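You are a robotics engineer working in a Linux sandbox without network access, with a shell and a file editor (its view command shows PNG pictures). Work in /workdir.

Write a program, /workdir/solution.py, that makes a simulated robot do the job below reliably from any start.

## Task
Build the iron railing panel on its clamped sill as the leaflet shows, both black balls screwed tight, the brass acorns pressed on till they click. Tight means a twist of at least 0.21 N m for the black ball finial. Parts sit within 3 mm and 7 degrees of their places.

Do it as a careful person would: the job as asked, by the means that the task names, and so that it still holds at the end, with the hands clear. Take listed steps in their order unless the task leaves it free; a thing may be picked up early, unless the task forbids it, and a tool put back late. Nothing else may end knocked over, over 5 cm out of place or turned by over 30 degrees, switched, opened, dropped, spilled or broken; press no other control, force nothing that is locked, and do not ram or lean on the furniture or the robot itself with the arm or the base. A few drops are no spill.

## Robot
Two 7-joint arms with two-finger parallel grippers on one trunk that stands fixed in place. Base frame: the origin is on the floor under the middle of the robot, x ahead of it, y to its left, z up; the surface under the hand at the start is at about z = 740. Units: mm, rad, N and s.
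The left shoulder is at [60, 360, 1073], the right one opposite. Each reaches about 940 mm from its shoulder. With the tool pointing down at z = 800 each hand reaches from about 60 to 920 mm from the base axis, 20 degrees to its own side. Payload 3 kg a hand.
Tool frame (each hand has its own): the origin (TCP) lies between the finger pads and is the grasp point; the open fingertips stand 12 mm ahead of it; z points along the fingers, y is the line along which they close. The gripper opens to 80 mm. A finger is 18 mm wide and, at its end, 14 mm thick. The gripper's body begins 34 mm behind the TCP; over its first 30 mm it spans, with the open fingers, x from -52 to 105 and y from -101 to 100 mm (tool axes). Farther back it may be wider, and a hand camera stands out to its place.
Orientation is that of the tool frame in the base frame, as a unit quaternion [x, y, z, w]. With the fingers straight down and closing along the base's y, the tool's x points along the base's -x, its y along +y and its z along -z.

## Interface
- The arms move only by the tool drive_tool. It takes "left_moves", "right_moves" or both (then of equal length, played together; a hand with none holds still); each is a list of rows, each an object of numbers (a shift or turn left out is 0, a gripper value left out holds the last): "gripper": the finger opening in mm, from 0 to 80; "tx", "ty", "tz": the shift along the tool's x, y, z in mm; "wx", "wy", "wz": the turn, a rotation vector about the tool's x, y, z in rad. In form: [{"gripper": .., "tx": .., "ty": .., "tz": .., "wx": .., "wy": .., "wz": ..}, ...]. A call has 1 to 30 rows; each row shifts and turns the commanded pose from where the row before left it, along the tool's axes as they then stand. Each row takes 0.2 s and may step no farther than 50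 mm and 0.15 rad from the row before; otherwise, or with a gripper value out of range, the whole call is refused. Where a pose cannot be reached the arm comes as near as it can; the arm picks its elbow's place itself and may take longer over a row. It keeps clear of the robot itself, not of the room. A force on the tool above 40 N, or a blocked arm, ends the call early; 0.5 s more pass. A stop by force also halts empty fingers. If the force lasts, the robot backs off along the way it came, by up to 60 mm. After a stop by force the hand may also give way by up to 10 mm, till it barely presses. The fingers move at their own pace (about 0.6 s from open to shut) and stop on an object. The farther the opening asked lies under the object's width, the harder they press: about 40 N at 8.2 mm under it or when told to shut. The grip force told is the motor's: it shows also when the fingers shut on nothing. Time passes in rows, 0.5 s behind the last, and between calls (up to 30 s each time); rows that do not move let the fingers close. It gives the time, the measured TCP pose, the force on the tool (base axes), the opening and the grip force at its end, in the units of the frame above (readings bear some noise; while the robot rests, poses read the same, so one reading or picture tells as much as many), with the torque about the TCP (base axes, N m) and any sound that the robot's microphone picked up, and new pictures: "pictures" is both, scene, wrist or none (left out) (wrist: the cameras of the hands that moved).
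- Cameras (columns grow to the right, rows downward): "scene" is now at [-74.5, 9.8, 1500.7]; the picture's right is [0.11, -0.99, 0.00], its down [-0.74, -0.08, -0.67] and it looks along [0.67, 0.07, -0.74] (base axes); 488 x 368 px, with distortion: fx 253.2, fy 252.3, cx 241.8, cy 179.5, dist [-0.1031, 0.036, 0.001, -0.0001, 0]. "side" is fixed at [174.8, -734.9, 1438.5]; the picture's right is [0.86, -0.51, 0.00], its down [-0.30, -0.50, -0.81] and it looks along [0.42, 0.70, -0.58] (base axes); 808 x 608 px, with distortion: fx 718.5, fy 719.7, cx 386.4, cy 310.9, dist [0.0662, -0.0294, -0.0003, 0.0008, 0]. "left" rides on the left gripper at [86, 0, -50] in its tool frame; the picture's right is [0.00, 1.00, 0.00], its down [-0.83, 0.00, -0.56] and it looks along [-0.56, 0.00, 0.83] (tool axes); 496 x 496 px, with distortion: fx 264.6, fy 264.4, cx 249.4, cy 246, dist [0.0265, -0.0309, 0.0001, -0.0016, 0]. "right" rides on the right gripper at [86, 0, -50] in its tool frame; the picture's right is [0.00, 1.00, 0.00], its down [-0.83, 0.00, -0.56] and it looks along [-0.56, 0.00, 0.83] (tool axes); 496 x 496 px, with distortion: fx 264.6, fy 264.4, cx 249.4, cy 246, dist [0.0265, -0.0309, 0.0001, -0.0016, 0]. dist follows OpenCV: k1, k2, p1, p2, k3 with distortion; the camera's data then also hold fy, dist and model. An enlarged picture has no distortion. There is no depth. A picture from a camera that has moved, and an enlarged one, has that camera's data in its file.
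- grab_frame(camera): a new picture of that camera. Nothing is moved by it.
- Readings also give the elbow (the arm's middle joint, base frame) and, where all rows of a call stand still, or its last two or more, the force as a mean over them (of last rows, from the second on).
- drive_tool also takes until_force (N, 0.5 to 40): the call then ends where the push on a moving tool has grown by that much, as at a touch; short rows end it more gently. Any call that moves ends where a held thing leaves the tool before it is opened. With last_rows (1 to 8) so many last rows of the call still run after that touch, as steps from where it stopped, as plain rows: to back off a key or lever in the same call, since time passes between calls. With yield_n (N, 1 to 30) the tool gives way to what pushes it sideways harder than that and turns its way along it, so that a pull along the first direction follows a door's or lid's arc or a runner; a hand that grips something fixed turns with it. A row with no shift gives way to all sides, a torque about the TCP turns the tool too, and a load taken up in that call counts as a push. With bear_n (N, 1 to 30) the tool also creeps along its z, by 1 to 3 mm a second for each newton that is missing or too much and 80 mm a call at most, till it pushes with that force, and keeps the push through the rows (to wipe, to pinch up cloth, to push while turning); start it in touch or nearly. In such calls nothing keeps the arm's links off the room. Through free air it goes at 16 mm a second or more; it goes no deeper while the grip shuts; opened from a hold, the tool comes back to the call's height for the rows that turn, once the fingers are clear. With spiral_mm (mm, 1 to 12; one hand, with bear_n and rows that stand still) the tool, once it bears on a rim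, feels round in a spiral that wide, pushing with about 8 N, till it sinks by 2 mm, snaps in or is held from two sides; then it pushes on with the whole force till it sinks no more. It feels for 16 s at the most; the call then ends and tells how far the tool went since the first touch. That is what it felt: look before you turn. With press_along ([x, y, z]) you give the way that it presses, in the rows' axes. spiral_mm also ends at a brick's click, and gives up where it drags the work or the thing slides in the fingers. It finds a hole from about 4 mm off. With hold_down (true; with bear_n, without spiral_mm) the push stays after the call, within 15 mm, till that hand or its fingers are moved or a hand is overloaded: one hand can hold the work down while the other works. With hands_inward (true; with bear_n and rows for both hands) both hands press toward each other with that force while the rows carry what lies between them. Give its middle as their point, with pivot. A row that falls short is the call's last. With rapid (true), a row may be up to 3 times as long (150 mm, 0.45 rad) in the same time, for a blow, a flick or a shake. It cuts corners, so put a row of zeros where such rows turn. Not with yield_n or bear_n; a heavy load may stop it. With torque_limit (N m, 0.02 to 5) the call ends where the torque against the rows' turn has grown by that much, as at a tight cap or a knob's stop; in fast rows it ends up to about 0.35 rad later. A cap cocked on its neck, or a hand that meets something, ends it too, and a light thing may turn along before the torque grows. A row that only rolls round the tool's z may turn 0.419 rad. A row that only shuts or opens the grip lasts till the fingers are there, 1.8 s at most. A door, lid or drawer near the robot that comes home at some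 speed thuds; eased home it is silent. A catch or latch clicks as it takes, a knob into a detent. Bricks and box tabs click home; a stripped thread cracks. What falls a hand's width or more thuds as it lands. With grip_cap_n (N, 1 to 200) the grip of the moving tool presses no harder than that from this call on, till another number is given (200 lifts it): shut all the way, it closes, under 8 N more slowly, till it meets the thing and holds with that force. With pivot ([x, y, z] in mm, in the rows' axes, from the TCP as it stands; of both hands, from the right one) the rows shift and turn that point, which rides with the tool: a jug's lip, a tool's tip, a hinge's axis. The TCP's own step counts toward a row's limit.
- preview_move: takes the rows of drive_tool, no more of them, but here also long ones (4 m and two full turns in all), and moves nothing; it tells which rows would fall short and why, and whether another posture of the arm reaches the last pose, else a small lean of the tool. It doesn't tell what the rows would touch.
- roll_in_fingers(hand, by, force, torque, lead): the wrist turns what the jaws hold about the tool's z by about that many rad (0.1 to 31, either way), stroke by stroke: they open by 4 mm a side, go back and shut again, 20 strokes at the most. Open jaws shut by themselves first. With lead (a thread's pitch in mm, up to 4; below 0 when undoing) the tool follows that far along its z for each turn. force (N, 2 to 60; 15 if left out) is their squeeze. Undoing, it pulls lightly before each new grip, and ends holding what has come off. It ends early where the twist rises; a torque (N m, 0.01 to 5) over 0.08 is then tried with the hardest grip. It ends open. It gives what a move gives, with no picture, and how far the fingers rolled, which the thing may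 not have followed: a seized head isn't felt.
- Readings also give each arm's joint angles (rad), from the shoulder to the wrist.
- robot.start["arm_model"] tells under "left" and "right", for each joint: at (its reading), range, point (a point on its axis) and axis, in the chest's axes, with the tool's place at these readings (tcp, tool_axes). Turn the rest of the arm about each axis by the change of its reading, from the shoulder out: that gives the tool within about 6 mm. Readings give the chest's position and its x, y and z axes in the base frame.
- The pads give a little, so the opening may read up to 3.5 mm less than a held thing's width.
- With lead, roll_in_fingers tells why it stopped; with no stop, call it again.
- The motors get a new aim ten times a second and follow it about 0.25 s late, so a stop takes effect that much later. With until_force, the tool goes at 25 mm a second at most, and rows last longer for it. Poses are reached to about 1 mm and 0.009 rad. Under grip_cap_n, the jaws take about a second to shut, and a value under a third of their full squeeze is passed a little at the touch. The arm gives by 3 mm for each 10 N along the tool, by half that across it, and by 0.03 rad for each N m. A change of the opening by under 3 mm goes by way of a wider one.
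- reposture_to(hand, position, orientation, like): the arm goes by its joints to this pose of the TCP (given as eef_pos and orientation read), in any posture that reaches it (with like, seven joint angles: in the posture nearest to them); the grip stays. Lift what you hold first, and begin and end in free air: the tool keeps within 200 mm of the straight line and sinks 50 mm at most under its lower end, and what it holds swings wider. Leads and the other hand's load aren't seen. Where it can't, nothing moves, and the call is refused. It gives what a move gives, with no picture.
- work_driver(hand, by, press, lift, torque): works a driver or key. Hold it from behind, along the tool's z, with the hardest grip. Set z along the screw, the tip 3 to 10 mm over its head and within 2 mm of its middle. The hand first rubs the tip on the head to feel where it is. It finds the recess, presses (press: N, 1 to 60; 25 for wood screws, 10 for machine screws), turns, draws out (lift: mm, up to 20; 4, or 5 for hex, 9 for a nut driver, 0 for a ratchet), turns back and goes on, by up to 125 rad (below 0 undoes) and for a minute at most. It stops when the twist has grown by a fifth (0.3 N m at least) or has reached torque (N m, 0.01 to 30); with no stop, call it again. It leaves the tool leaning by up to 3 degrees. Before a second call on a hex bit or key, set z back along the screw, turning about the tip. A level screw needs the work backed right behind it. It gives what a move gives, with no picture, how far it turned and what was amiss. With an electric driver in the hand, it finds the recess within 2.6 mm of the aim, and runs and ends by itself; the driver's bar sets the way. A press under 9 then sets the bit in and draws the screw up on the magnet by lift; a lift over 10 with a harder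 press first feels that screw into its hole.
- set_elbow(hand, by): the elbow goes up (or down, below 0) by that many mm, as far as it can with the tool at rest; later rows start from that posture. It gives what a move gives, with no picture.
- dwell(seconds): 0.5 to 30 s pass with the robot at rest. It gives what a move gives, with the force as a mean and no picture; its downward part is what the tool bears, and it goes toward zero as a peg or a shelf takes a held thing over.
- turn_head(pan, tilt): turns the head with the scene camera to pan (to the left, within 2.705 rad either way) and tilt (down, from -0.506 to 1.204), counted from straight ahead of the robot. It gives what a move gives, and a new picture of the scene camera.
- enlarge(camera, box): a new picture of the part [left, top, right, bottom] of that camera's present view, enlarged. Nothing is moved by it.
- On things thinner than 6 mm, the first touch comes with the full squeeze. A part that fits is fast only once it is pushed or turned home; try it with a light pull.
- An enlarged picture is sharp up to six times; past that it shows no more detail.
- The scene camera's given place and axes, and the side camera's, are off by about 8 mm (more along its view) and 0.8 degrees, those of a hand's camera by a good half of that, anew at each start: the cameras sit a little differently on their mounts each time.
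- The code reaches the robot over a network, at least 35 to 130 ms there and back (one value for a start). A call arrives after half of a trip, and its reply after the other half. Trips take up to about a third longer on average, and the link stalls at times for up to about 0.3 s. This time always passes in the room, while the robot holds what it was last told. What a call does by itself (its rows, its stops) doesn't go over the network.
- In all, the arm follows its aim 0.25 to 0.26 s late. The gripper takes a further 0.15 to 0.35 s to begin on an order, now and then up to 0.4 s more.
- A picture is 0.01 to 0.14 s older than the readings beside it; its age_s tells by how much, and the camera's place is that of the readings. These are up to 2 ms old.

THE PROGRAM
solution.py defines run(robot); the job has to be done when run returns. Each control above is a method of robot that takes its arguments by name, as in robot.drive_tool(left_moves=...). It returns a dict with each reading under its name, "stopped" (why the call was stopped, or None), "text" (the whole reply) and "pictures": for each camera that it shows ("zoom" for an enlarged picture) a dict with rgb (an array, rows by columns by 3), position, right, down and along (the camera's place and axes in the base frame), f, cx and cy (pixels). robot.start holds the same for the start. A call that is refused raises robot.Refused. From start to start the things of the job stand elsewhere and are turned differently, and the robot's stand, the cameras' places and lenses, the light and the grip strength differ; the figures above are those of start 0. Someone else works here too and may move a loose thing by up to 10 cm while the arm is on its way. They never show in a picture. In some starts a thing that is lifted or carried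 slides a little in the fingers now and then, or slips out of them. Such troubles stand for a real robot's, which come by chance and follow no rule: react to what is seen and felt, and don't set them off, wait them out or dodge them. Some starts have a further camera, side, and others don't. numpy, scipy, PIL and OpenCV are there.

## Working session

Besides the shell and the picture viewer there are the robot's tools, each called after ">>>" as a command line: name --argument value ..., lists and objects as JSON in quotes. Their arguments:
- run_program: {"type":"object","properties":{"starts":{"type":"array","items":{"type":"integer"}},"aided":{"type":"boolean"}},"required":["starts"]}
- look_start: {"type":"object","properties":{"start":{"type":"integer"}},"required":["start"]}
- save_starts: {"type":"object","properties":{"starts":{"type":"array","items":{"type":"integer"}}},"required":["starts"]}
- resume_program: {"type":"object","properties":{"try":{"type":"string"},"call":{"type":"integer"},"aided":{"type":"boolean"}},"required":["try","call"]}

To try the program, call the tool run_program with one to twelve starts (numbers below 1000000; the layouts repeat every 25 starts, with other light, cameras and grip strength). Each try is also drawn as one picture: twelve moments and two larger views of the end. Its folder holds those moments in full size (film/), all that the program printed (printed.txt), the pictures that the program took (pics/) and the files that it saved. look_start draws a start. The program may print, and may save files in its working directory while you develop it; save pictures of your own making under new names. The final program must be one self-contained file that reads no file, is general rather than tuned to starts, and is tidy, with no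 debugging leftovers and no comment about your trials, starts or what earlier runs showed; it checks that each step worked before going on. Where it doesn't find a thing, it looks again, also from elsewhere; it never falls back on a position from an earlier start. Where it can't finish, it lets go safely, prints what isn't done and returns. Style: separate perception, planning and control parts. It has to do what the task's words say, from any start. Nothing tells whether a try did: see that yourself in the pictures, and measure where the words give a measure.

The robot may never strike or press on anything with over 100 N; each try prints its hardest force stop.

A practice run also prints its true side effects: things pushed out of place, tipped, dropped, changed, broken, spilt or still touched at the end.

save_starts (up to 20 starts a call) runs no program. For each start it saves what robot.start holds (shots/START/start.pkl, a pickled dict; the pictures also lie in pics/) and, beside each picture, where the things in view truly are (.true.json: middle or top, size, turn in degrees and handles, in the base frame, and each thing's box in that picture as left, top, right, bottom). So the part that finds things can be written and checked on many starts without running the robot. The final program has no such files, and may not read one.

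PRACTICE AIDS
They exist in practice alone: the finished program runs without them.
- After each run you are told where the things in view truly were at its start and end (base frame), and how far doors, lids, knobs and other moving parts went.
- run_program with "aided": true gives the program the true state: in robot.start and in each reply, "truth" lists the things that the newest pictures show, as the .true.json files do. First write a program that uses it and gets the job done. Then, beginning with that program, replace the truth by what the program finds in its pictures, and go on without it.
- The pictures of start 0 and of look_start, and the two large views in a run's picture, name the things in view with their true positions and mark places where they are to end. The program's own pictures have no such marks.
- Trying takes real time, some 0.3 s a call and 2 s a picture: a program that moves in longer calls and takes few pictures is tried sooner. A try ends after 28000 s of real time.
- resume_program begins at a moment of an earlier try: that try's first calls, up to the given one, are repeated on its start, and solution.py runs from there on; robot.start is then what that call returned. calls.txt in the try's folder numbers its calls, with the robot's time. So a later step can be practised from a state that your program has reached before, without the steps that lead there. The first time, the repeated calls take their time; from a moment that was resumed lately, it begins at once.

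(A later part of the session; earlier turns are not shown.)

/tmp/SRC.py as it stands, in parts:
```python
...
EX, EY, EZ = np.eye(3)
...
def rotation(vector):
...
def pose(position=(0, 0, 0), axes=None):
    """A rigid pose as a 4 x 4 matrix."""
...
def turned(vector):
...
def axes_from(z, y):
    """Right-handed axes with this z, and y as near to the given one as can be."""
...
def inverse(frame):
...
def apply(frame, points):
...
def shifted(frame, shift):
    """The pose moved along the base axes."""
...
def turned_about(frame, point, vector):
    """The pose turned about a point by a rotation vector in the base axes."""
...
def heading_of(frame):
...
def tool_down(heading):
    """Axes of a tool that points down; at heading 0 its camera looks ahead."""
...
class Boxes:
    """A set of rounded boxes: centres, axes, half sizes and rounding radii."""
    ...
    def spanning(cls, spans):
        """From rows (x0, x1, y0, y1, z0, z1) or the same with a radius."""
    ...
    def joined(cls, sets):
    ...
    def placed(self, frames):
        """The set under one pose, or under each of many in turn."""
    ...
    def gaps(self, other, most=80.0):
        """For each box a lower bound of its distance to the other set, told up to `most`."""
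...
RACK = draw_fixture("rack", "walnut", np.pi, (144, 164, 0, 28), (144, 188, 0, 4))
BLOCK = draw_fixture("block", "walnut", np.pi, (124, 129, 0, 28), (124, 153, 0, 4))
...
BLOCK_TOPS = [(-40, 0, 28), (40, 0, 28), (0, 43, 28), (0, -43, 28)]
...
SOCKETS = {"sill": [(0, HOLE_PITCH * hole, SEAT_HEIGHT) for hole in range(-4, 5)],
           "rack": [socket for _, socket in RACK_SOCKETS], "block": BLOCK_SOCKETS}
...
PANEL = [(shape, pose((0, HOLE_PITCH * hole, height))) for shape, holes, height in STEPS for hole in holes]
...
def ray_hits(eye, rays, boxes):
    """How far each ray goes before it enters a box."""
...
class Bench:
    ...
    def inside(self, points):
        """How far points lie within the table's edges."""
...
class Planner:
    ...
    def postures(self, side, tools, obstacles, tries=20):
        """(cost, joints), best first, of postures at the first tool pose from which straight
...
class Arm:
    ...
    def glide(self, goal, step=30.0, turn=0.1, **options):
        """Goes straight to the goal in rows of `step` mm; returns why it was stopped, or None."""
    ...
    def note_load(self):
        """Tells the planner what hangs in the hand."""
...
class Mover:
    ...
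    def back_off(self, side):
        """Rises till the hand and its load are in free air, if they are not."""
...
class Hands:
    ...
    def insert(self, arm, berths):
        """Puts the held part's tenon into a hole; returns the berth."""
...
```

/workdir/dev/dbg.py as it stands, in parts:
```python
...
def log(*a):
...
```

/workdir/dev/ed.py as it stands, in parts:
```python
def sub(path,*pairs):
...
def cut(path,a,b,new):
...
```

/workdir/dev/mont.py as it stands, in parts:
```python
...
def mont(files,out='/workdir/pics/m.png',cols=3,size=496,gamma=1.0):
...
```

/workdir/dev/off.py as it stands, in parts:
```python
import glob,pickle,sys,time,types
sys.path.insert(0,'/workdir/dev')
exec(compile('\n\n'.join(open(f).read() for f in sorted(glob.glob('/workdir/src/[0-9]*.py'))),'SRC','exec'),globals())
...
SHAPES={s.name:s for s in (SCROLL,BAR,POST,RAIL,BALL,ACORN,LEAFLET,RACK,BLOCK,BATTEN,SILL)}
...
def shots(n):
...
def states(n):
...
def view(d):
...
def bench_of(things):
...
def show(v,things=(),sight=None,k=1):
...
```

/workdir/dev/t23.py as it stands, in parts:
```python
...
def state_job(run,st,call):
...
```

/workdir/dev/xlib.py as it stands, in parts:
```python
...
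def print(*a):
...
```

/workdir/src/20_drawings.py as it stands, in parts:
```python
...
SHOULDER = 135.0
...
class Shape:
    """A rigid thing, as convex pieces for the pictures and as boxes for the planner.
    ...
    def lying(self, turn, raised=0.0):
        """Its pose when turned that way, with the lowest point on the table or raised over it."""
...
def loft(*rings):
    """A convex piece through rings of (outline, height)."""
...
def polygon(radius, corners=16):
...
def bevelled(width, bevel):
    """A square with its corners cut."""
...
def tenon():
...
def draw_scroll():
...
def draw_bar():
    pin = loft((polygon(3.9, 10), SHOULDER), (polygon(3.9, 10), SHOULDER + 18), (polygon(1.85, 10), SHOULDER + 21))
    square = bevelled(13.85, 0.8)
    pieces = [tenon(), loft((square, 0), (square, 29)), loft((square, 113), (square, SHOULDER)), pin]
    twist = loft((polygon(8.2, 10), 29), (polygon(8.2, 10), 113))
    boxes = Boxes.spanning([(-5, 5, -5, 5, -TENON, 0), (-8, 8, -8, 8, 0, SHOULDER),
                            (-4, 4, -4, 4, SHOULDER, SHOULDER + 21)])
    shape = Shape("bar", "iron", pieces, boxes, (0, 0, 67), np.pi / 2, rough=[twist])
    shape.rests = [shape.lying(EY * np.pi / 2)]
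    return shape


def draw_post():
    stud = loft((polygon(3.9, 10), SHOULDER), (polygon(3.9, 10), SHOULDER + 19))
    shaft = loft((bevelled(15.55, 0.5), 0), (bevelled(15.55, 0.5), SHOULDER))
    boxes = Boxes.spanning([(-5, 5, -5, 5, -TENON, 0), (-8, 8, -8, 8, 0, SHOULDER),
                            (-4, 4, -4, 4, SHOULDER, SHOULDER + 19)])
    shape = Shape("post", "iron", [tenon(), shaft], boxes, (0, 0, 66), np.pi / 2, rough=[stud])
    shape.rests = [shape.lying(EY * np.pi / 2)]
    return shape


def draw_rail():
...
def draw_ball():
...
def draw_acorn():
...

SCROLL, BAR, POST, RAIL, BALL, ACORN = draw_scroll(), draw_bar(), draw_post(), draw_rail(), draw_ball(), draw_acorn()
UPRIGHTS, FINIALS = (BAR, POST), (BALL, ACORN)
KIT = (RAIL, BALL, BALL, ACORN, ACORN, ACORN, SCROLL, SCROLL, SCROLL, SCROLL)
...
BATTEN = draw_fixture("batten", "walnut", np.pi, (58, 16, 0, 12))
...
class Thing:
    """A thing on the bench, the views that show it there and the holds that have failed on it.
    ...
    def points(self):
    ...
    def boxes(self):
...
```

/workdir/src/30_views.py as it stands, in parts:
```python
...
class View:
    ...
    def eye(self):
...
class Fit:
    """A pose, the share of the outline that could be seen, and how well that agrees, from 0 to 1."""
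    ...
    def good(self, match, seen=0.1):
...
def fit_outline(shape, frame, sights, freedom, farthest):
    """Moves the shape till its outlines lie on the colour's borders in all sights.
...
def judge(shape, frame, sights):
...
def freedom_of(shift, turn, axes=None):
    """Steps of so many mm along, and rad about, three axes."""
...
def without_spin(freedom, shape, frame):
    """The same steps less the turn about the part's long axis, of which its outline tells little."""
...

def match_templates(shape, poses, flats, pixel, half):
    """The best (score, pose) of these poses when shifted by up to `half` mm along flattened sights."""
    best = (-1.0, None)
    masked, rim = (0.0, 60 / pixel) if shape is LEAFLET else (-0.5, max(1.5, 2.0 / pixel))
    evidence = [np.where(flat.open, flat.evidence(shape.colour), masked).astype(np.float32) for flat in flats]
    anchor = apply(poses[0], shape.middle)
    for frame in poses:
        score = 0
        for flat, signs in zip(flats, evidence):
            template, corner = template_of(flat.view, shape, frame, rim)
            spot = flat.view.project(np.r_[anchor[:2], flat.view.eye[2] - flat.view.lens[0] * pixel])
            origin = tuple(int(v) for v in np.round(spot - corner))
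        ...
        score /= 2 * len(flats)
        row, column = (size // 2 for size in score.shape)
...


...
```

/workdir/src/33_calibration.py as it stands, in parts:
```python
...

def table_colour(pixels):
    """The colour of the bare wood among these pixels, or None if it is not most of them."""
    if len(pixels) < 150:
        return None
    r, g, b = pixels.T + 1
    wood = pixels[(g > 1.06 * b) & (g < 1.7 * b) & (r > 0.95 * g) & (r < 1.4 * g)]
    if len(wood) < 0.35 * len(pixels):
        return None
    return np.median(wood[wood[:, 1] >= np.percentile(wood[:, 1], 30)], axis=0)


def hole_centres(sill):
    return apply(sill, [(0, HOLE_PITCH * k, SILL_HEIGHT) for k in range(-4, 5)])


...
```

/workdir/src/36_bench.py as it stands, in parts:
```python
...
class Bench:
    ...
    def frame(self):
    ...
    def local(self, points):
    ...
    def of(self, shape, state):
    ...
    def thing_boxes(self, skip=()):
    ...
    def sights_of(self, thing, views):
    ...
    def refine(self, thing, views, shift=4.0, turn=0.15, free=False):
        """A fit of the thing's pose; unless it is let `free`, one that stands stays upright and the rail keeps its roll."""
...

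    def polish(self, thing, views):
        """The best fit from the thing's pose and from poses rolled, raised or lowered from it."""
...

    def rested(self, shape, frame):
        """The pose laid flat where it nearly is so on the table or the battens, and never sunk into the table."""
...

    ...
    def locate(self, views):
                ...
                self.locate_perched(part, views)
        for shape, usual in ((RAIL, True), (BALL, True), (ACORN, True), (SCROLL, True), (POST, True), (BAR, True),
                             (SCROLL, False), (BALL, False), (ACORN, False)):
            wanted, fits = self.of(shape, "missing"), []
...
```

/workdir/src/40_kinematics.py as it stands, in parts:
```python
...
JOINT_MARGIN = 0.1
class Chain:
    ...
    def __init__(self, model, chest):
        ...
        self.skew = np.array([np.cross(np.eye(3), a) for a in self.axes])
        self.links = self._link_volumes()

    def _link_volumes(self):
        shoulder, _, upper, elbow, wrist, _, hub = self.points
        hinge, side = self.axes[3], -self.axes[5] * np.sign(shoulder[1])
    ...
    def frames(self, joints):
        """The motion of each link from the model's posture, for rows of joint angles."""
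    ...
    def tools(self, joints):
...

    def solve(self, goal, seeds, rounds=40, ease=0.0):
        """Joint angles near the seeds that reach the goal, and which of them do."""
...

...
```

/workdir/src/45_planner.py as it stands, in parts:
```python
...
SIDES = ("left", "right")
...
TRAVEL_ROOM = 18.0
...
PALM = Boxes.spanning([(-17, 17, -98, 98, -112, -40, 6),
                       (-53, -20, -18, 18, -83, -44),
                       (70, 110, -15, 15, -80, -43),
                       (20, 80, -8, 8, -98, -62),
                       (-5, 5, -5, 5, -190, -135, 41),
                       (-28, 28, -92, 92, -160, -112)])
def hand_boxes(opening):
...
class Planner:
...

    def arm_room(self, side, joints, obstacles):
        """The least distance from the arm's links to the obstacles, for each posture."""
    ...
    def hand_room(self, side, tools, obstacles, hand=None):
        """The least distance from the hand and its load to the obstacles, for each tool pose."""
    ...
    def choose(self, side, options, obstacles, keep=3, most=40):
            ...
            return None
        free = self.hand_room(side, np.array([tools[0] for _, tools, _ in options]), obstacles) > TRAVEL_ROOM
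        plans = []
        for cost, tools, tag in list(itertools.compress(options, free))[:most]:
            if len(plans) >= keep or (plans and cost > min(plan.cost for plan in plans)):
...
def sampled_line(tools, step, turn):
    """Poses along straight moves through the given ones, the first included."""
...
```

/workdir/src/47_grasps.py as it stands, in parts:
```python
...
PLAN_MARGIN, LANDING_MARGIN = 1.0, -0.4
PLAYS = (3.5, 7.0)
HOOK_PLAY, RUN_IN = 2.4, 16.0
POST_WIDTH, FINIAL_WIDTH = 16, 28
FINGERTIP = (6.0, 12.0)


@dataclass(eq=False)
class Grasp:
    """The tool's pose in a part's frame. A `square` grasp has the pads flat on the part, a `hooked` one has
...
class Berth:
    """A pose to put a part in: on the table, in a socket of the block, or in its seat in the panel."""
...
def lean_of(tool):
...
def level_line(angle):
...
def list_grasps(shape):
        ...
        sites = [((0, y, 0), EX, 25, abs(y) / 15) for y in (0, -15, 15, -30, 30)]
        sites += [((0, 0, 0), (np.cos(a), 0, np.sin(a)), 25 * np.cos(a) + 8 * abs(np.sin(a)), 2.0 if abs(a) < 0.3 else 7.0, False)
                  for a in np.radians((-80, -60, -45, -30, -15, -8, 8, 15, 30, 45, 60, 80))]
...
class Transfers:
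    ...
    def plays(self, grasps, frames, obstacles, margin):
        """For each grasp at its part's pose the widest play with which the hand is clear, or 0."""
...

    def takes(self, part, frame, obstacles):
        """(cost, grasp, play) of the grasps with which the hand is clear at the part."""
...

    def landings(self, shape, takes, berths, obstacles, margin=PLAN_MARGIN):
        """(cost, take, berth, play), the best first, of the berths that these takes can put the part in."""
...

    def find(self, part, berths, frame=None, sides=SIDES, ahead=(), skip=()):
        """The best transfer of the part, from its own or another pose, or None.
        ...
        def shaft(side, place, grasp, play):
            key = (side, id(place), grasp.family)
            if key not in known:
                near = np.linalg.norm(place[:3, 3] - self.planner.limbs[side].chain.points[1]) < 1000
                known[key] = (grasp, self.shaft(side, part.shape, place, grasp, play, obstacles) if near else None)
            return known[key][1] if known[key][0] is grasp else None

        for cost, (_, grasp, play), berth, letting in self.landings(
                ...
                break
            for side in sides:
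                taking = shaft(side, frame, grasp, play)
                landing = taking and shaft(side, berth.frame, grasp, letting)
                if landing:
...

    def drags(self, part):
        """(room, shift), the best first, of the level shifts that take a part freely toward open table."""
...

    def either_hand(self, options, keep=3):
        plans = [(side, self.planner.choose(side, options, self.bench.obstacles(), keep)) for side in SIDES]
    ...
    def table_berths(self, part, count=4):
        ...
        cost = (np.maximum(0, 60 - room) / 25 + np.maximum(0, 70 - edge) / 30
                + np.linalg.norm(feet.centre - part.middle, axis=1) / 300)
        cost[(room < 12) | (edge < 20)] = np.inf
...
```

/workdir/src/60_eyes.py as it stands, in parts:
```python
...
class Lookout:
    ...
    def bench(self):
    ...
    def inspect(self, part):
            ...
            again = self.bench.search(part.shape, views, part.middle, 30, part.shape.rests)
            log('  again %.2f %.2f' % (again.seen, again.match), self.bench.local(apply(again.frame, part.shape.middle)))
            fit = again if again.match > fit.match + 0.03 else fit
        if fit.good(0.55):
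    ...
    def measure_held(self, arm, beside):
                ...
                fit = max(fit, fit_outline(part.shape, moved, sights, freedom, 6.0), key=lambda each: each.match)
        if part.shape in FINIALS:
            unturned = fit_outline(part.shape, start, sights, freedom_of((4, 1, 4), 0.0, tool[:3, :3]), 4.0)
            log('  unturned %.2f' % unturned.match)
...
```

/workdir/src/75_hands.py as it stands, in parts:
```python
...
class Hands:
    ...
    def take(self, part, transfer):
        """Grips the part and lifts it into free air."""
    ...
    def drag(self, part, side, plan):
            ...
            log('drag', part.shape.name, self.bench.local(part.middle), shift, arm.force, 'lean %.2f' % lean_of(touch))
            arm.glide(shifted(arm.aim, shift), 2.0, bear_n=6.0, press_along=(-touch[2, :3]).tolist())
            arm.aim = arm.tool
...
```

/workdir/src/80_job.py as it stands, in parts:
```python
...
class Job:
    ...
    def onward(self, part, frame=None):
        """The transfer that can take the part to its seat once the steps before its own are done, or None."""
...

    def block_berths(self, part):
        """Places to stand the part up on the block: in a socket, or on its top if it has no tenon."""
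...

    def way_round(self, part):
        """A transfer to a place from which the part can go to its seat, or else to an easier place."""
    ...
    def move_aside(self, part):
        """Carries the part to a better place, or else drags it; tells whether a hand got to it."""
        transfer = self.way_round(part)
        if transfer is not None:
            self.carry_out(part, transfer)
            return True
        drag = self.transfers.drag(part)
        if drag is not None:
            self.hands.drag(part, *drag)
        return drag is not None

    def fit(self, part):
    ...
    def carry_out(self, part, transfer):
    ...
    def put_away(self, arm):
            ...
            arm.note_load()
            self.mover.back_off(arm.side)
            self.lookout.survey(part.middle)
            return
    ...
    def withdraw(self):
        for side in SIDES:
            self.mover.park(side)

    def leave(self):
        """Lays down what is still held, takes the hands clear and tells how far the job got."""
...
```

View /tmp/a.png

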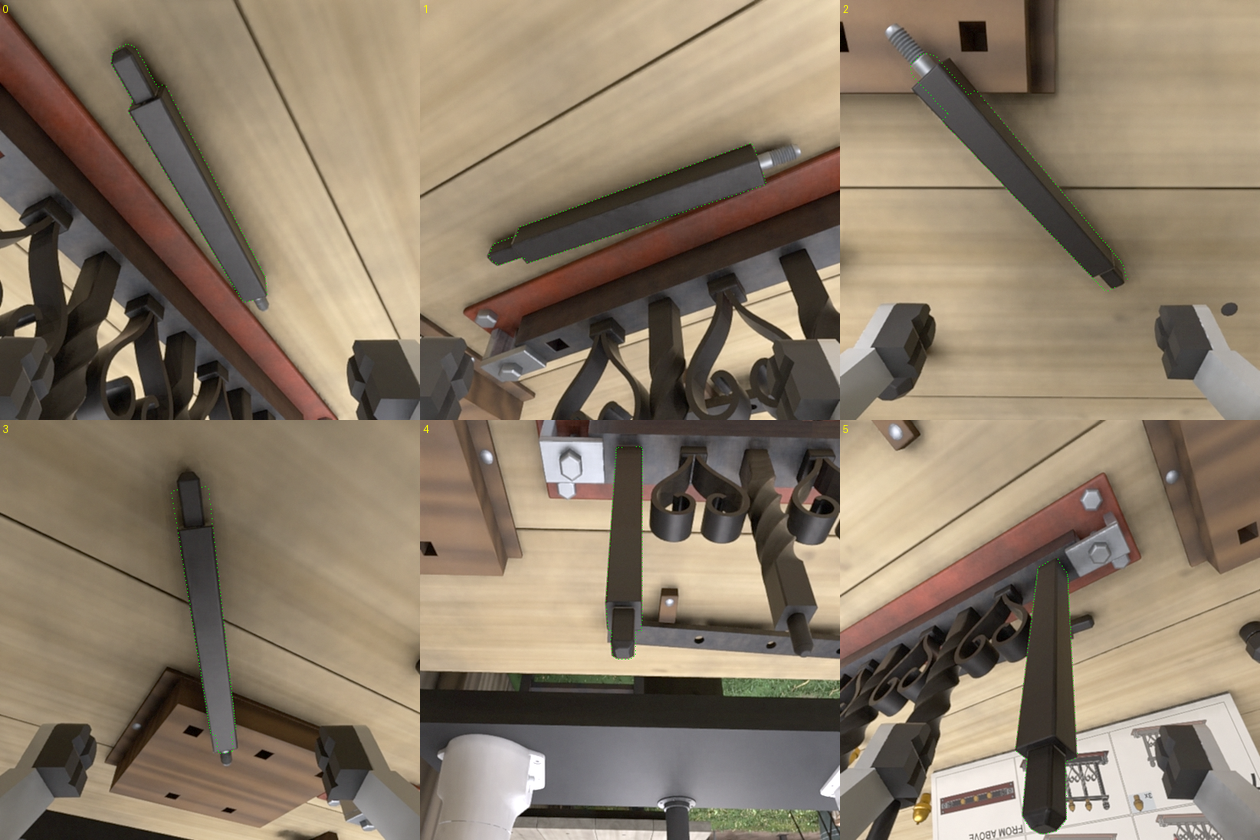

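```bash
cd /workdir/dev; cp -r ../src /tmp/src_026; cat > /tmp/e.py <<'E'
import sys;sys.path.insert(0,'/workdir/dev')
from ed import *
cut('33_calibration.py','def table_colour','def hole_centres','''def table_colour(pixels):
    """The colour of the bare wood, which most of these pixels are to show, or None if they do not agree."""
    if len(pixels) < 150:
        return None
    hue = np.log((pixels[:, ::2] + 1) / (pixels[:, 1:2] + 1))
    wood = pixels[(np.abs(hue - np.median(hue, axis=0)) < 0.12).all(axis=1)]
    if len(wood) < 0.35 * len(pixels):
        return None
    return np.median(wood[wood[:, 1] >= np.percentile(wood[:, 1], 30)], axis=0)


''')
sub('20_drawings.py',
('''    shape = Shape("bar", "iron", pieces, boxes, (0, 0, 67), np.pi / 2, rough=[twist])
    shape.rests = [shape.lying(EY * np.pi / 2)]
''','''    shape = Shape("bar", "iron", pieces, boxes, (0, 0, 67), np.pi / 2, rough=[twist])
    shape.rests = [shape.lying(EY * (np.pi / 2 + pitch)) for pitch in (0, 0.2, -0.2)]
'''),
('''def draw_post():
    stud = loft((polygon(3.9, 10), SHOULDER), (polygon(3.9, 10), SHOULDER + 19))
    shaft = loft((bevelled(15.55, 0.5), 0), (bevelled(15.55, 0.5), SHOULDER))
''','''def draw_post(*stretches):
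    """The post, with the outline taken from these stretches of its shaft."""
    stud = loft((polygon(3.9, 10), SHOULDER), (polygon(3.9, 10), SHOULDER + 19))
    square = bevelled(15.55, 0.5)
    pieces = [tenon()] + [loft((square, low), (square, high)) for low, high in stretches]
'''),
('''    shape = Shape("post", "iron", [tenon(), shaft], boxes, (0, 0, 66), np.pi / 2, rough=[stud])
    shape.rests = [shape.lying(EY * np.pi / 2)]
''','''    shape = Shape("post", "iron", pieces, boxes, (0, 0, 66), np.pi / 2, rough=[stud, loft((square, 0), (square, SHOULDER))])
    shape.rests = [shape.lying(EY * (np.pi / 2 + pitch)) for pitch in (0, 0.2, -0.2)]
'''),
('''SCROLL, BAR, POST, RAIL, BALL, ACORN = draw_scroll(), draw_bar(), draw_post(), draw_rail(), draw_ball(), draw_acorn()
''','''SCROLL, BAR, RAIL, BALL, ACORN = draw_scroll(), draw_bar(), draw_rail(), draw_ball(), draw_acorn()
POST, POST_ENDS = draw_post((0, SHOULDER)), draw_post((0, 8), (SHOULDER - 8, SHOULDER))
'''))
sub('30_views.py',('''def match_templates(''','''def fit_either_way(shape, frame, sights, freedom):
    """The fit of a bar or post that may lie end for end, or slid along its length, from this pose."""
    flips = (np.eye(4), pose(EZ * SHOULDER, rotation(EX * np.pi)))
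    fits = [fit_outline(shape, frame @ pose(EZ * slide) @ flip, sights, freedom, 5.0)
            for flip in flips for slide in (0, -8, 8, -16, 16, -24, 24)]
    return max(fits, key=lambda fit: fit.match + judge(POST_ENDS if shape is POST else shape, fit.frame, sights).match)


def match_templates('''))
cut('36_bench.py','    def polish(','    def rested(','''    def polish(self, part, views):
        """The best fit from the part's pose and from other poses that look much like it."""
        shape, sights = part.shape, self.sights_of(part, views)
        best = self.refine(part, views, free=shape is RAIL)
        if shape is RAIL:
            best = self.likeliest_roll(part, best.frame, sights)
        elif shape in UPRIGHTS and best.frame[2, 2] < 0.99:
            best = fit_either_way(shape, best.frame, sights, freedom_of(4.0, 0.15))
        elif shape is SCROLL and best.match < 0.9:
            for roll, rise in ((0, 6), (0, -4), (0.45, 3), (-0.45, 3), (0.9, 5), (-0.9, 5), (1.57, 6)):
                start = shifted(turned_about(part.frame, part.middle, roll * part.frame[:3, 2]), EZ * rise)
                fit = fit_outline(shape, start, sights, freedom_of(4.0, 0.15), 4.0)
                if fit.match > best.match + 0.01 and fit.seen > 0.6 * best.seen:
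                    best = fit
        return Fit(self.rested(shape, best.frame), best.seen, best.match)

    def likeliest_roll(self, rail, frame, sights):
        """The fit of the rail near this pose: flat if it may be, else on edge or rolled against something."""
        along = frame[:3, 1]
        level = pose(frame[:3, 3], axes_from(np.cross(np.cross(along, EZ), along), along))
        best, lead = Fit(frame, 0.0, 0.0), 0.0
        for roll, rise in itertools.product((0, np.pi / 2, 0.45, -0.45, 0.9, -0.9), (0, 6, -6)):
            start, steady = shifted(level @ turned(EY * roll), EZ * rise), roll in (0, np.pi / 2)
            freedom = without_spin(freedom_of(4.0, 0.05), RAIL, start) if steady else freedom_of(4.0, 0.15)
            fit = fit_outline(RAIL, start, sights, freedom, 4.0)
            merit = fit.match - (0.08 * (roll != 0) if steady or self.propped(rail, fit.frame) else 0.3)
            if merit > lead and fit.seen > 0.6 * best.seen:
                best, lead = fit, merit
            if lead > 0.9:
                break
        return best

    def propped(self, rail, frame):
        """Whether the rail leans on something in this pose; the battens count only if its edge is down on the table."""
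        raised = apply(frame, RAIL.points)[:, 2].min() > self.level + 6
        return RAIL.boxes.placed(frame).gaps(self.thing_boxes([rail] + self.of(BATTEN, "fixed") * int(raised))).min() < 4

''')
sub('36_bench.py',('''(POST, True), (BAR, True),
                             (SCROLL, False), (BALL, False), (ACORN, False)):''','''(POST, True), (BAR, True),
                             (SCROLL, False), (BALL, False), (ACORN, False), (POST, False), (BAR, False)):'''))
sub('60_eyes.py',('''            log('  again %.2f %.2f' % (again.seen, again.match), self.bench.local(apply(again.frame, part.shape.middle)))
''','''            again = self.bench.polish(Thing(part.shape, again.frame), views) if again.good(0.4) else again
            log('  again %.2f %.2f' % (again.seen, again.match), self.bench.local(apply(again.frame, part.shape.middle)))
'''),
('''        if part.shape in FINIALS:
            unturned =''','''        if part.shape in UPRIGHTS and not fit.good(0.9):
            fit = fit_either_way(part.shape, fit.frame, sights, freedom)
        if part.shape in FINIALS:
            unturned ='''))
sub('40_kinematics.py',('''        self.links = self._link_volumes()
''','''        self.links = self._link_volumes()
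        bends = self.rest + np.outer(np.linspace(self.low[3] + JOINT_MARGIN, self.high[3] - JOINT_MARGIN, 60) - self.rest[3], np.eye(7)[3])
        self.length = np.linalg.norm((self.frames(bends)[:, 3] @ np.r_[self.points[4], 1])[:, :3] - self.points[1], axis=1).max()
'''),
('''    def solve(self''','''    def within_reach(self, tools):
        """Which of these tool poses the stretched arm is long enough for."""
        wrist = apply(inverse(self.tool), self.points[4])
        shoulder = np.einsum("...i,...ij->...j", self.points[1] - tools[..., :3, 3], tools[..., :3, :3])
        aside = np.linalg.norm(shoulder[..., :2], axis=-1) - np.linalg.norm(wrist[:2])
        return np.hypot(aside, shoulder[..., 2] - wrist[2]) < self.length - 8

    def solve(self'''))
E
python3 /tmp/e.py; cat > t37.py <<'E'
from t23 import *
job=state_job(26,66,421);c=job.arms['right'].limb.chain
print(c.length,c.points,apply(inverse(c.tool),c.points[4]),c.low,c.high)
q=np.random.default_rng(0).uniform(c.low+.1,c.high-.1,(20000,7));T=c.tools(q)
print(c.within_reach(T).mean())
for x in range(800,1100,25):
    out=[]
    for lean in (0,.5,.9):
        t=pose((x,-450,760),tool_down(0)@rotation(EY*-lean));t2=pose((x,-450,760),tool_down(0)@rotation(EY*lean))
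        out.append([(bool(c.within_reach(u)),len(job.mover.planner.postures('right',[u],Boxes.spanning([])))) for u in (t,t2)])
    print(x,out)
E
python3 t37.py
```

```text
719.4094019255708 [[  59.93 -359.91 1073.1 ]
 [  59.93 -359.91 1073.1 ]
 [  95.83 -348.72 1386.9 ]
 [ 171.74 -318.13 1377.1 ]
 [ 518.26 -177.7  1256.6 ]
 [ 518.26 -177.7  1256.6 ]
 [ 599.67 -144.52 1149.6 ]] [  81.42  -33.31 -206.99] [-2.86 -1.73 -2.86  0.1  -2.86 -0.58 -3.65] [2.86 1.73 2.86 3.04 2.86 3.12 2.08]
0.8399
800 [[(True, 14), (True, 14)], [(True, 18), (False, 0)], [(True, 7), (False, 0)]]
825 [[(True, 12), (True, 15)], [(True, 14), (False, 0)], [(True, 7), (False, 0)]]
850 [[(False, 12), (False, 17)], [(True, 17), (False, 0)], [(True, 20), (False, 0)]]
875 [[(False, 0), (False, 0)], [(True, 14), (False, 0)], [(True, 20), (False, 0)]]
900 [[(False, 0), (False, 0)], [(True, 18), (False, 0)], [(True, 19), (False, 0)]]
925 [[(False, 0), (False, 0)], [(False, 14), (False, 0)], [(True, 18), (False, 0)]]
950 [[(False, 0), (False, 0)], [(False, 0), (False, 0)], [(False, 0), (False, 0)]]
975 [[(False, 0), (False, 0)], [(False, 0), (False, 0)], [(False, 0), (False, 0)]]
1000 [[(False, 0), (False, 0)], [(False, 0), (False, 0)], [(False, 0), (False, 0)]]
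1025 [[(False, 0), (False, 0)], [(False, 0), (False, 0)], [(False, 0), (False, 0)]]
1050 [[(False, 0), (False, 0)], [(False, 0), (False, 0)], [(False, 0), (False, 0)]]
1075 [[(False, 0), (False, 0)], [(False, 0), (False, 0)], [(False, 0), (False, 0)]]
```

```bash
cd /workdir/dev; cat > /tmp/e.py <<'E'
import sys;sys.path.insert(0,'/workdir/dev')
from ed import *
sub('40_kinematics.py',("< self.length - 8","< self.length"),
('''        bends = self.rest + np.outer(np.linspace(self.low[3] + JOINT_MARGIN, self.high[3] - JOINT_MARGIN, 60) - self.rest[3], np.eye(7)[3])
        self.length = np.linalg.norm((self.frames(bends)[:, 3] @ np.r_[self.points[4], 1])[:, :3] - self.points[1], axis=1).max()
''','''        bends = np.tile(self.rest, (60, 1))
        bends[:, 3] = np.linspace(self.low[3], self.high[3], len(bends))
        wrists = self.frames(bends)[:, 3, :3] @ np.r_[self.points[4], 1]
        self.length = np.linalg.norm(wrists - self.points[1], axis=1).max()
'''))
sub('45_planner.py',('''        free = self.hand_room(side, np.array([tools[0] for _, tools, _ in options]), obstacles) > TRAVEL_ROOM
''','''        free = self.hand_room(side, np.array([tools[0] for _, tools, _ in options]), obstacles) > TRAVEL_ROOM
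        free &= [self.limbs[side].chain.within_reach(np.array(tools)).all() for _, tools, _ in options]
'''),
('''    def arm_room(self''','''    def within_reach(self, tools):
        """Which of these tool poses at least one arm is long enough for."""
        return np.any([limb.chain.within_reach(tools) for limb in self.limbs.values()], axis=0)

    def stretch(self, points):
        """How far points lie out from the nearer shoulder."""
        return np.min([np.linalg.norm((points - limb.chain.points[1])[..., :2], axis=-1) for limb in self.limbs.values()], axis=0)

    def arm_room(self'''))
cut('47_grasps.py','    def takes(','    def landings(','''    def takes(self, part, frame, obstacles, every=1):
        """(cost, grasp, play) of the grasps with which the hand is clear at the part, of `every` so many."""
        shape = part.shape
        grasps = [grasp for grasp in self.grasps[shape.name][::every] if (frame[2] @ grasp.hold)[2] < -np.cos(0.95)]
        tools = np.array([frame @ grasp.hold for grasp in grasps])
        usable = self.planner.within_reach(tools) & (self.planner.hand_room(None, tools, shape.boxes.placed(frame), PALM) > 3)
        grasps = list(itertools.compress(grasps, usable))
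        return [(grasp.cost + 0.5 * lean_of(frame @ grasp.hold) ** 2 + 0.1 * (PLAYS[-1] - play)
                 + sum(np.abs(grasp.hold - hold)[:3, :3].max() < 0.3 for hold in part.failed), grasp, play)
                for grasp, play in zip(grasps, self.plays(grasps, [frame] * len(grasps), obstacles, PLAN_MARGIN)) if play]

''')
sub('47_grasps.py',('''            if key not in known:
                near = np.linalg.norm(place[:3, 3] - self.planner.limbs[side].chain.points[1]) < 1000
                known[key] = (grasp, self.shaft(side, part.shape, place, grasp, play, obstacles) if near else None)
            return known[key][1] if known[key][0] is grasp else None
''','''            if key not in known:
                known[key] = (grasp, self.shaft(side, part.shape, place, grasp, play, obstacles))
            return known[key][1] if known[key][0] is grasp else None
'''),
('''            for side in sides:
                taking = shaft(side, frame, grasp, play)
''','''            for side in SIDES:
                reached = self.planner.limbs[side].chain.within_reach(np.array([frame, berth.frame]) @ grasp.hold).all()
                taking = reached and shaft(side, frame, grasp, play)
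'''),("frame=None, sides=SIDES, ahead","frame=None, ahead"))
cut('47_grasps.py','    def drags(','    def either_hand(','''    def difficulty(self, part, frame, obstacles):
        """How hard it would be to take the part from this pose, once it has sunk onto the table where it can."""
        upright = frame[:3, np.abs(frame[2, :3]).argmax()]
        flat = turned_about(frame, apply(frame, part.shape.middle), np.cross(upright * np.sign(upright[2]), EZ))
        flat = shifted(flat, EZ * (self.bench.level - apply(flat, part.shape.points)[:, 2].min()))
        if part.shape not in FINIALS and part.shape.boxes.placed(flat).gaps(self.bench.thing_boxes([part])).min() > 0:
            frame = flat
        costs = sorted(cost for cost, _, _ in self.takes(part, frame, obstacles, 3))
        return float(np.mean((costs + [SKEW_COST] * 12)[:12]))

    def drags(self, part):
        """Level shifts, the best first, that draw a part freely to where it is easier to take."""
        bench, others, obstacles = self.bench, self.bench.thing_boxes([part]), self.bench.obstacles([part])
        avoided = Boxes.joined([others, Boxes.spanning([(-30, 30, -170, 170, 0, 200)]).placed(bench.frame)])
        along = part.frame[:3, 1 if part.shape is RAIL else 2]
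        heading = np.arctan2(along[1], along[0]) if abs(along[2]) < 0.9 else heading_of(bench.frame)
        least, found = min(part.boxes().gaps(others).min(), 2.0) - 1.0, []
        for way in (level_line(heading + k * np.pi / 6) for k in range(12)):
            for length in range(5, DRAG_LENGTHS[-1] + 1, 5):
                frame = shifted(part.frame, length * way)
                boxes, middle = part.shape.boxes.placed(frame), part.middle + length * way
                if boxes.gaps(others).min() < least or bench.inside(middle) < min(50, bench.inside(part.middle)):
                    break
                if length in DRAG_LENGTHS:
                    found.append((self.difficulty(part, frame, obstacles) + length / 150 - boxes.gaps(avoided).min() / 80
                                  + max(0.0, self.planner.stretch(middle) - EASY_STRETCH) / 60, length * way))
        return [shift for _, shift in sorted(found, key=lambda each: each[0])]

    def drag(self, part):
        """(side, plan) for setting the shut fingertips on top of a part and drawing it along, or None."""
        spot = apply(part.frame, (0, 0, 54)) if part.shape is SCROLL else part.middle
        tip = spot + EZ * (200 - ray_hits(spot + EZ * 200, -EZ[None], part.boxes())[0])
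        obstacles, hand = self.bench.obstacles([part]), hand_boxes(0)
        for shift in self.drags(part)[:12]:
            options = []
            for heading, lean in itertools.product(np.arange(12) * np.pi / 6, (0, 0.4, -0.4, 0.8, -0.8)):
                axes = tool_down(heading) @ rotation(EY * lean)
                touch = pose(tip, axes) @ pose((-FINGERTIP[0] * np.sign(lean), 0, -FINGERTIP[1]))
                tools = [shifted(touch, EZ * 160), touch, shifted(touch, shift), shifted(touch, shift + EZ * 160)]
                sunk = [shifted(tool, EZ * (self.bench.level - tip[2])) for tool in tools[1:3]]
                if (self.planner.hand_room(None, np.array(sampled_line(tools, 12.0, 1.0)), obstacles, hand).min() > 3
                        and self.planner.hand_room(None, np.array(sunk), obstacles, PALM).min() > 0):
                    options.append((abs(lean), tools[:3], None))
            if (drag := self.either_hand(options)) is not None:
                return drag
        return None

''')
sub('47_grasps.py',("FINGERTIP = (6.0, 12.0)\n","FINGERTIP = (6.0, 12.0)\nDRAG_LENGTHS = (25, 50, 80, 120, 170, 230)\nEASY_STRETCH = 660.0\nSKEW_COST = 7.0\n"),
("2.0 if abs(a) < 0.3 else 7.0","2.0 if abs(a) < 0.3 else SKEW_COST"),
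('''                + np.linalg.norm(feet.centre - part.middle, axis=1) / 300)''','''                + np.maximum(0, self.planner.stretch(feet.centre) - EASY_STRETCH) / 60
                + np.linalg.norm(feet.centre - part.middle, axis=1) / 300)'''))
sub('75_hands.py',("arm.glide(shifted(arm.aim, shift), 2.0, bear_n=6.0, press_along","arm.glide(shifted(arm.aim, shift), 3.0, bear_n=9.0, until_force=22.0, press_along"))
cut('80_job.py','    def block_berths(','    def way_round(','''    def stand_berths(self, part):
        """Places to stand the part up: in a socket of the block or the rack, or on the block if it has no tenon."""
        if part.shape is RAIL:
            return []
        kind, turns = ("table", 8) if part.shape in FINIALS else ("socket", 4)
        places = [(stand, stand.frame @ pose(spot)) for stand in self.bench.things if stand.shape in (BLOCK, RACK)
                  for spot in (SOCKETS[stand.shape.name] if kind == "socket" else BLOCK_TOPS * (stand.shape is BLOCK))]
        return [Berth(kind, place @ turned(EZ * 2 * np.pi * k / turns), 1.0) for stand, place in places for k in range(turns)
                if part.shape.boxes.placed(place).gaps(self.bench.thing_boxes([part, stand])).min() > 8]

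''')
sub('80_job.py',("block_berths","stand_berths"),
('''        transfer = self.way_round(part)
        if transfer is not None:
            self.carry_out(part, transfer)
            return True
        drag = self.transfers.drag(part)
        if drag is not None:
            self.hands.drag(part, *drag)
        return drag is not None
''','''        transfer = self.way_round(part)
        drag = self.transfers.drag(part) if transfer is None or transfer.grasp.cost >= SKEW_COST else None
        if drag is not None:
            self.hands.drag(part, *drag)
        elif transfer is not None:
            self.carry_out(part, transfer)
        return drag is not None or transfer is not None
'''),
('''        self.mover.back_off(arm.side)
        sockets =''','''        if part.shape in UPRIGHTS and arm.gap < PIN_WIDTH + 2 < arm.grasp.width and part.frame[2, 2] > 0.7:
            arm.grasp = Grasp(pose((0, 0, SHOULDER + 13), arm.grasp.hold[:3, :3]), PIN_WIDTH)
            arm.note_load()
        self.mover.back_off(arm.side)
        sockets ='''))
sub('47_grasps.py',("POST_WIDTH, FINIAL_WIDTH = 16, 28","PIN_WIDTH, POST_WIDTH, FINIAL_WIDTH = 8, 16, 28"))
E
python3 /tmp/e.py; python3 t36.py >/dev/null; cat > t38.py <<'E'
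from off import *
S=shots((26,52));ims=[]
for ns,near,after in (([100,101],(57,65,8),102),([107,108,109],(119,427,23),110)):
    b=bench_of(S[after]['things']);V=[view(S[k]) for k in ns]
    p=min((t for t in b.things if t.shape is POST),key=lambda t:np.linalg.norm(b.local(t.middle)-near))
    for flip in (0,1):
        if flip: p.frame=p.frame@pose((0,0,SHOULDER),rotation(EX*np.pi))
        t=time.time();fit=b.polish(p,V);print(ns,fit.seen,fit.match,b.local(apply(fit.frame,POST.middle)),fit.frame[:3,2],time.time()-t,judge(POST_ENDS,fit.frame,b.sights_of(p,V)).match)
    for v in V[:2]: ims.append(show(v,[Thing(POST,fit.frame)]))
mont(ims[:4],'/tmp/a.png',4,330)
E
python3 t38.py; cat > t39.py <<'E'
from t23 import *
for run,st,call,name in ((26,66,405,'scroll'),(26,59,610,'rail'),(26,52,677,'post')):
    job=state_job(run,st,call);b=job.bench
    p=b.of(SHAPES[name],'loose')[0]
    for k in range(4):
        t=time.time();tr_=job.onward(p);t1=time.time()
        if tr_: print(st,'onward',b.local(p.middle),tr_.side,tr_.cost,t1-t);break
        w=job.way_round(p);t2=time.time()
        if w: print(st,'way round',b.local(p.middle),w.berth.kind,b.local(w.berth.frame[:3,3]),w.cost,t1-t,t2-t1);p.frame=w.berth.frame;continue
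        d=job.transfers.drag(p);t3=time.time()
        if not d: print(st,'STUCK',b.local(p.middle));break
        sh=d[1].tools[2][:3,3]-d[1].tools[1][:3,3];print(st,'drag',b.local(p.middle),sh,d[0],lean_of(d[1].tools[0]),t1-t,t2-t1,t3-t2);p.frame=shifted(p.frame,sh)
E
python3 t39.py
```

```text
[100, 101] 1.0 0.9187014893605628 [56.97 65.07  7.78] [-0.11 -0.99  0.  ] 0.4772005081176758 0.7462639162652505
[100, 101] 1.0 0.9188465668848353 [56.97 65.08  7.78] [-0.11 -0.99  0.  ] 0.47058653831481934 0.7466881986287419
[107, 108, 109] 0.9038047538993181 0.8833211080769328 [109.04 419.36  23.83] [-0.78 -0.58  0.22] 0.6268019676208496 0.9057554205773312
[107, 108, 109] 0.9094364880907276 0.8813496128311004 [109.06 419.37  23.84] [-0.78 -0.58  0.22] 0.6205224990844727 0.9049849885991217
66 drag [ 271.83 -514.61    7.75] [-117.63  -23.74    0.  ] right 0.39999999999999997 0.024077177047729492 0.265850305557251 0.838653564453125
66 onward [ 154.23 -538.47    7.75] right 4.876965543921255 0.1572103500366211
59 drag [-96.32 117.45   4.  ] [-6.93 79.7   0.  ] right 0.0 0.14162468910217285 1.5309090614318848 0.9919044971466064
59 onward [-103.27  197.15    4.  ] right 1.1209941904419918 0.4095597267150879
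52 drag [56.96 64.96  7.78] [ 18.11 169.03   0.  ] left 0.39999999999999997 0.03826332092285156 0.17989349365234375 2.7552573680877686
52 way round [ 75.03 234.     7.78] table [119.   450.     7.77] 8.615564203139929 0.16184496879577637 0.8808858394622803
52 onward [185.   450.     7.77] left 4.387703551301578 0.34698033332824707
```

View /tmp/a.png

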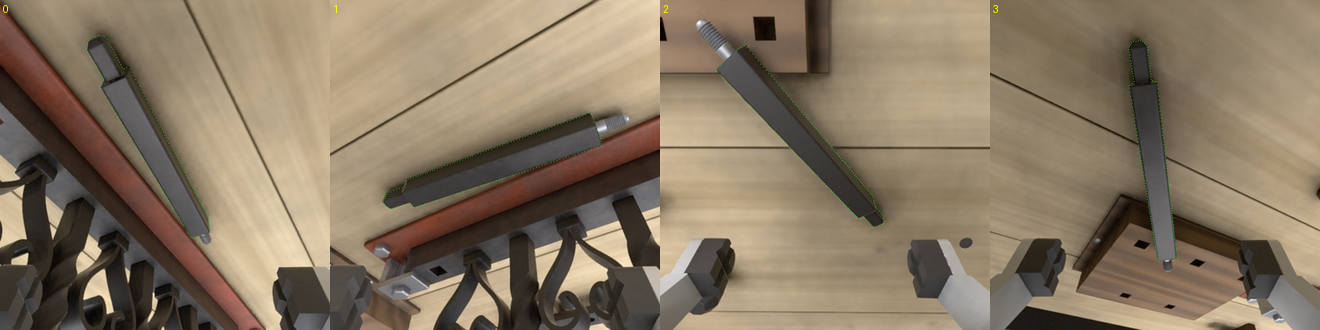

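```bash
cd /workdir/dev; cat > mc.py <<'E'
from t23 import *
def stage_states(name):
    out=[]
    for run,st in ((26,51),(26,60),(26,63),(26,64),(26,65),(26,67),(26,70),(26,71),(21,25),(21,28),(21,30),(21,31),(21,33),(21,48)):
        for d in states((run,st)):
            op=[PANEL[k][0].name for k,s in enumerate(d['seats']) if s is None]
            if op and op[0]==name and not any(a[1] for a in d['arms'].values()): out.append((run,st,d['call']))
    return out
def sample_case(name,seed,C):
    rng=np.random.default_rng(seed);key=C[rng.integers(len(C))]
    job=state_job(*key);b=job.bench;shape=SHAPES[name]
    P=b.of(shape,'loose')
    if not P: return None
    p=P[rng.integers(len(P))]
    while True:
        xy=(rng.normal(0,70),rng.uniform(-220,220)) if rng.random()<.55 else (rng.uniform(-200,270),rng.uniform(-540,540))
        rest=shape.rests[0]
        if shape in FINIALS: rest=shape.rests[rng.integers(len(shape.rests))]
        spin=turned(EZ*rng.integers(8)*shape.period) if shape is not RAIL else np.eye(4)
        f=b.frame@pose((*xy,0),rotation(EZ*rng.uniform(0,7)))@rest@spin
        for lift in (0,6,12,28):
            g=shifted(f,EZ*lift);gap=shape.boxes.placed(g).gaps(b.thing_boxes([p])).min()
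            under=200-ray_hits(apply(g,shape.middle)*(1,1,0)+EZ*(b.level+200),-EZ[None],b.obstacles([p]))[0]
            if gap>-.3 and abs(under-lift)<1 and b.inside(apply(g,shape.points)).min()>0:
                p.frame=g;return job,p,key
def chain(job,p):
    b=job.bench;steps=[]
    for k in range(6):
        if job.onward(p): return True,steps
        w=job.way_round(p)
        d=job.transfers.drag(p) if w is None or w.grasp.cost>=SKEW_COST else None
        if d:
            sh=d[1].tools[2][:3,3]-d[1].tools[1][:3,3];p.frame=shifted(p.frame,sh);steps.append('drag%d'%np.linalg.norm(sh))
            if p.shape.boxes.placed(g:=shifted(p.frame,EZ*(b.level-p.points[:,2].min()))).gaps(b.thing_boxes([p])).min()>0: p.frame=g
        elif w: p.frame=w.berth.frame;steps.append(w.berth.kind+'%.0f'%w.cost)
        else: return False,steps
    return False,steps
if __name__=='__main__':
    for name in sys.argv[3:]:
        C=stage_states(name);ok=n=0;t0=time.time();hist={}
        for seed in range(int(sys.argv[1]),int(sys.argv[2])):
            c=sample_case(name,seed,C)
            if not c: continue
            job,p,key=c;m=job.bench.local(p.middle);ax=p.frame[:3,1 if p.shape is RAIL else 2];st=job.mover.planner.stretch(p.middle)
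            good,steps=chain(job,p);n+=1;ok+=good
            k='+'.join(s.rstrip('0123456789') for s in steps) if good else 'FAIL';hist[k]=hist.get(k,0)+1
            if not good or len(steps)>2: print(' ',name,seed,'ok' if good else 'FAIL',m.round(),'ax',ax.round(1),'str %.0f'%st,steps,'fitted',sum(s.part is not None for s in job.seats),flush=True)
        print(name,ok,n,hist,'%.0f s'%(time.time()-t0),flush=True)
E
(python3 mc.py 0 60 scroll bar post > /tmp/mc1.txt 2>&1 &); python3 mc.py 0 60 rail ball acorn > /tmp/mc2.txt 2>&1; sleep 20; cat /tmp/mc1.txt /tmp/mc2.txt
```

```text
Still running in the background as job /tmp/bash_jobs.1000/930d8f57e65c (pid 2895).
```

```bash
cd /workdir; cat > solution.py <<'E'
def run(robot):
    print(robot.start['text'])
    robot.turn_head(pan=1.0, tilt=0.6)
    robot.turn_head(pan=1.6, tilt=0.5)
    try: robot.grab_frame(camera='side')
    except Exception as e: print(e)
E
cat /tmp/mc1.txt /tmp/mc2.txt
```

```text
scroll 60 60 {'': 38, 'table': 21, 'drag': 1} 116 s
  bar 10 FAIL [13. 66. 36.] ax [ 0.7 -0.7  0. ] str 586 [] fitted 4
  bar 18 FAIL [75. 76.  8.] ax [-0.3 -0.9  0. ] str 638 [] fitted 5
  bar 20 FAIL [ 88. -35.   8.] ax [-0.5  0.9  0. ] str 686 ['drag50', 'drag25', 'drag25', 'drag25', 'drag25', 'drag25'] fitted 5
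  bar 27 FAIL [ 37. 257.  36.] ax [1.  0.2 0. ] str 557 [] fitted 4
  bar 46 FAIL [25.  1. 14.] ax [ 0.1 -1.   0. ] str 560 [] fitted 4
  bar 48 FAIL [77. 30.  8.] ax [0.1 1.  0. ] str 616 ['drag24', 'drag24'] fitted 6
  bar 49 FAIL [ 72. 400.   8.] ax [ 0.1 -1.   0. ] str 576 [] fitted 5
bar 53 60 {'': 42, 'drag+drag': 1, 'drag': 7, 'table': 1, 'FAIL': 7, 'socket': 1, 'table+socket': 1} 91 s
  post 3 FAIL [ 70. -55.   8.] ax [-0.1 -1.   0. ] str 661 [] fitted 7
  post 18 FAIL [75. 76.  8.] ax [-0.3 -0.9  0. ] str 638 [] fitted 7
  post 20 FAIL [ 88. -35.   8.] ax [-0.5  0.9  0. ] str 686 ['drag49', 'drag25', 'drag25', 'drag25', 'drag25', 'drag25'] fitted 7
  post 28 FAIL [122.  -9.   8.] ax [-0.5  0.9  0. ] str 695 [] fitted 7
  post 48 FAIL [77. 30.  8.] ax [0.1 1.  0. ] str 616 [] fitted 8
  post 49 FAIL [ 72. 400.   8.] ax [ 0.1 -1.   0. ] str 576 [] fitted 7
post 54 60 {'': 46, 'FAIL': 6, 'drag': 6, 'drag+socket': 1, 'table': 1} 76 s
  rail 6 FAIL [ 85. -80.   4.] ax [-0.2 -1.   0. ] str 622 [] fitted 9
  rail 8 FAIL [ 61. -83.   4.] ax [ 0. -1.  0.] str 460 [] fitted 9
  rail 17 FAIL [ 74. -21.   4.] ax [-0.2  1.   0. ] str 501 [] fitted 9
  rail 48 FAIL [113.  45.   4.] ax [ 0.2 -1.   0. ] str 640 [] fitted 9
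  rail 49 FAIL [ 85. -81.   4.] ax [-0.2 -1.   0. ] str 640 [] fitted 9
rail 55 60 {'drag': 6, '': 49, 'FAIL': 5} 86 s
  ball 2 FAIL [ 54. -99.  18.] ax [-0.5 -0.5 -0.7] str 627 [] fitted 11
  ball 3 FAIL [29. 36. 25.] ax [0. 0. 1.] str 615 [] fitted 10
  ball 5 ok [  42. -231.   19.] ax [-0.  0. -1.] str 581 ['table6', 'table4', 'table4'] fitted 10
  ball 8 FAIL [  63. -173.   18.] ax [-0.1  0.7 -0.7] str 431 [] fitted 10
  ball 10 ok [ -55. -154.   19.] ax [ 0.  0. -1.] str 325 ['table8', 'table4', 'table10'] fitted 11
  ball 18 FAIL [ -68. -451.   19.] ax [-0. -0. -1.] str 442 ['drag49', 'drag24', 'drag24', 'drag24', 'drag24', 'drag25'] fitted 10
  ball 20 FAIL [98. 10. 19.] ax [0. 0. 1.] str 687 [] fitted 10
  ball 21 ok [-76. 202.  19.] ax [ 0.  0. -1.] str 423 ['drag80', 'drag25', 'table8', 'table7'] fitted 10
  ball 26 FAIL [81. 94. 19.] ax [-0. -0. -1.] str 636 [] fitted 10
  ball 27 FAIL [ 68. -78.  13.] ax [ 0.7 -0.7  0. ] str 625 [] fitted 10
  ball 29 FAIL [262. 390.  19.] ax [ 0.  0. -1.] str 767 ['drag119', 'drag50', 'drag24', 'drag24', 'drag24', 'drag24'] fitted 10
  ball 31 ok [ 131. -313.   13.] ax [0.7 0.7 0. ] str 598 ['drag80', 'drag25', 'drag24', 'drag25', 'table10'] fitted 11
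  ball 32 FAIL [116. 357.  19.] ax [-0.  0. -1.] str 621 ['drag25', 'drag25', 'drag25', 'drag25', 'drag25', 'drag25'] fitted 10
  ball 36 FAIL [-190.  -43.   19.] ax [-0.  0. -1.] str 396 ['drag24', 'drag25', 'drag25', 'drag24', 'drag25', 'drag25'] fitted 10
  ball 39 ok [133. 194.  18.] ax [ 0.4 -0.6 -0.7] str 654 ['table5', 'drag25', 'drag25', 'table4'] fitted 11
  ball 43 ok [-76. -86.  18.] ax [ 0.7  0.3 -0.7] str 511 ['table8', 'table5', 'table4'] fitted 10
  ball 44 ok [-71.  78.  18.] ax [ 0.7  0.3 -0.7] str 483 ['table6', 'table6', 'drag25', 'table6'] fitted 10
  ball 45 FAIL [ 80. -99.  18.] ax [-0.2 -0.7 -0.7] str 648 ['drag24', 'drag24', 'drag24', 'drag24', 'drag24', 'drag24'] fitted 11
  ball 50 FAIL [ 58. 511.  19.] ax [-0. -0. -1.] str 421 ['drag25', 'drag25', 'drag25', 'drag25', 'drag25', 'drag25'] fitted 11
  ball 54 FAIL [87. 34. 19.] ax [-0. -0. -1.] str 649 ['drag24', 'drag25', 'drag25', 'drag24', 'drag25', 'drag25'] fitted 10
```

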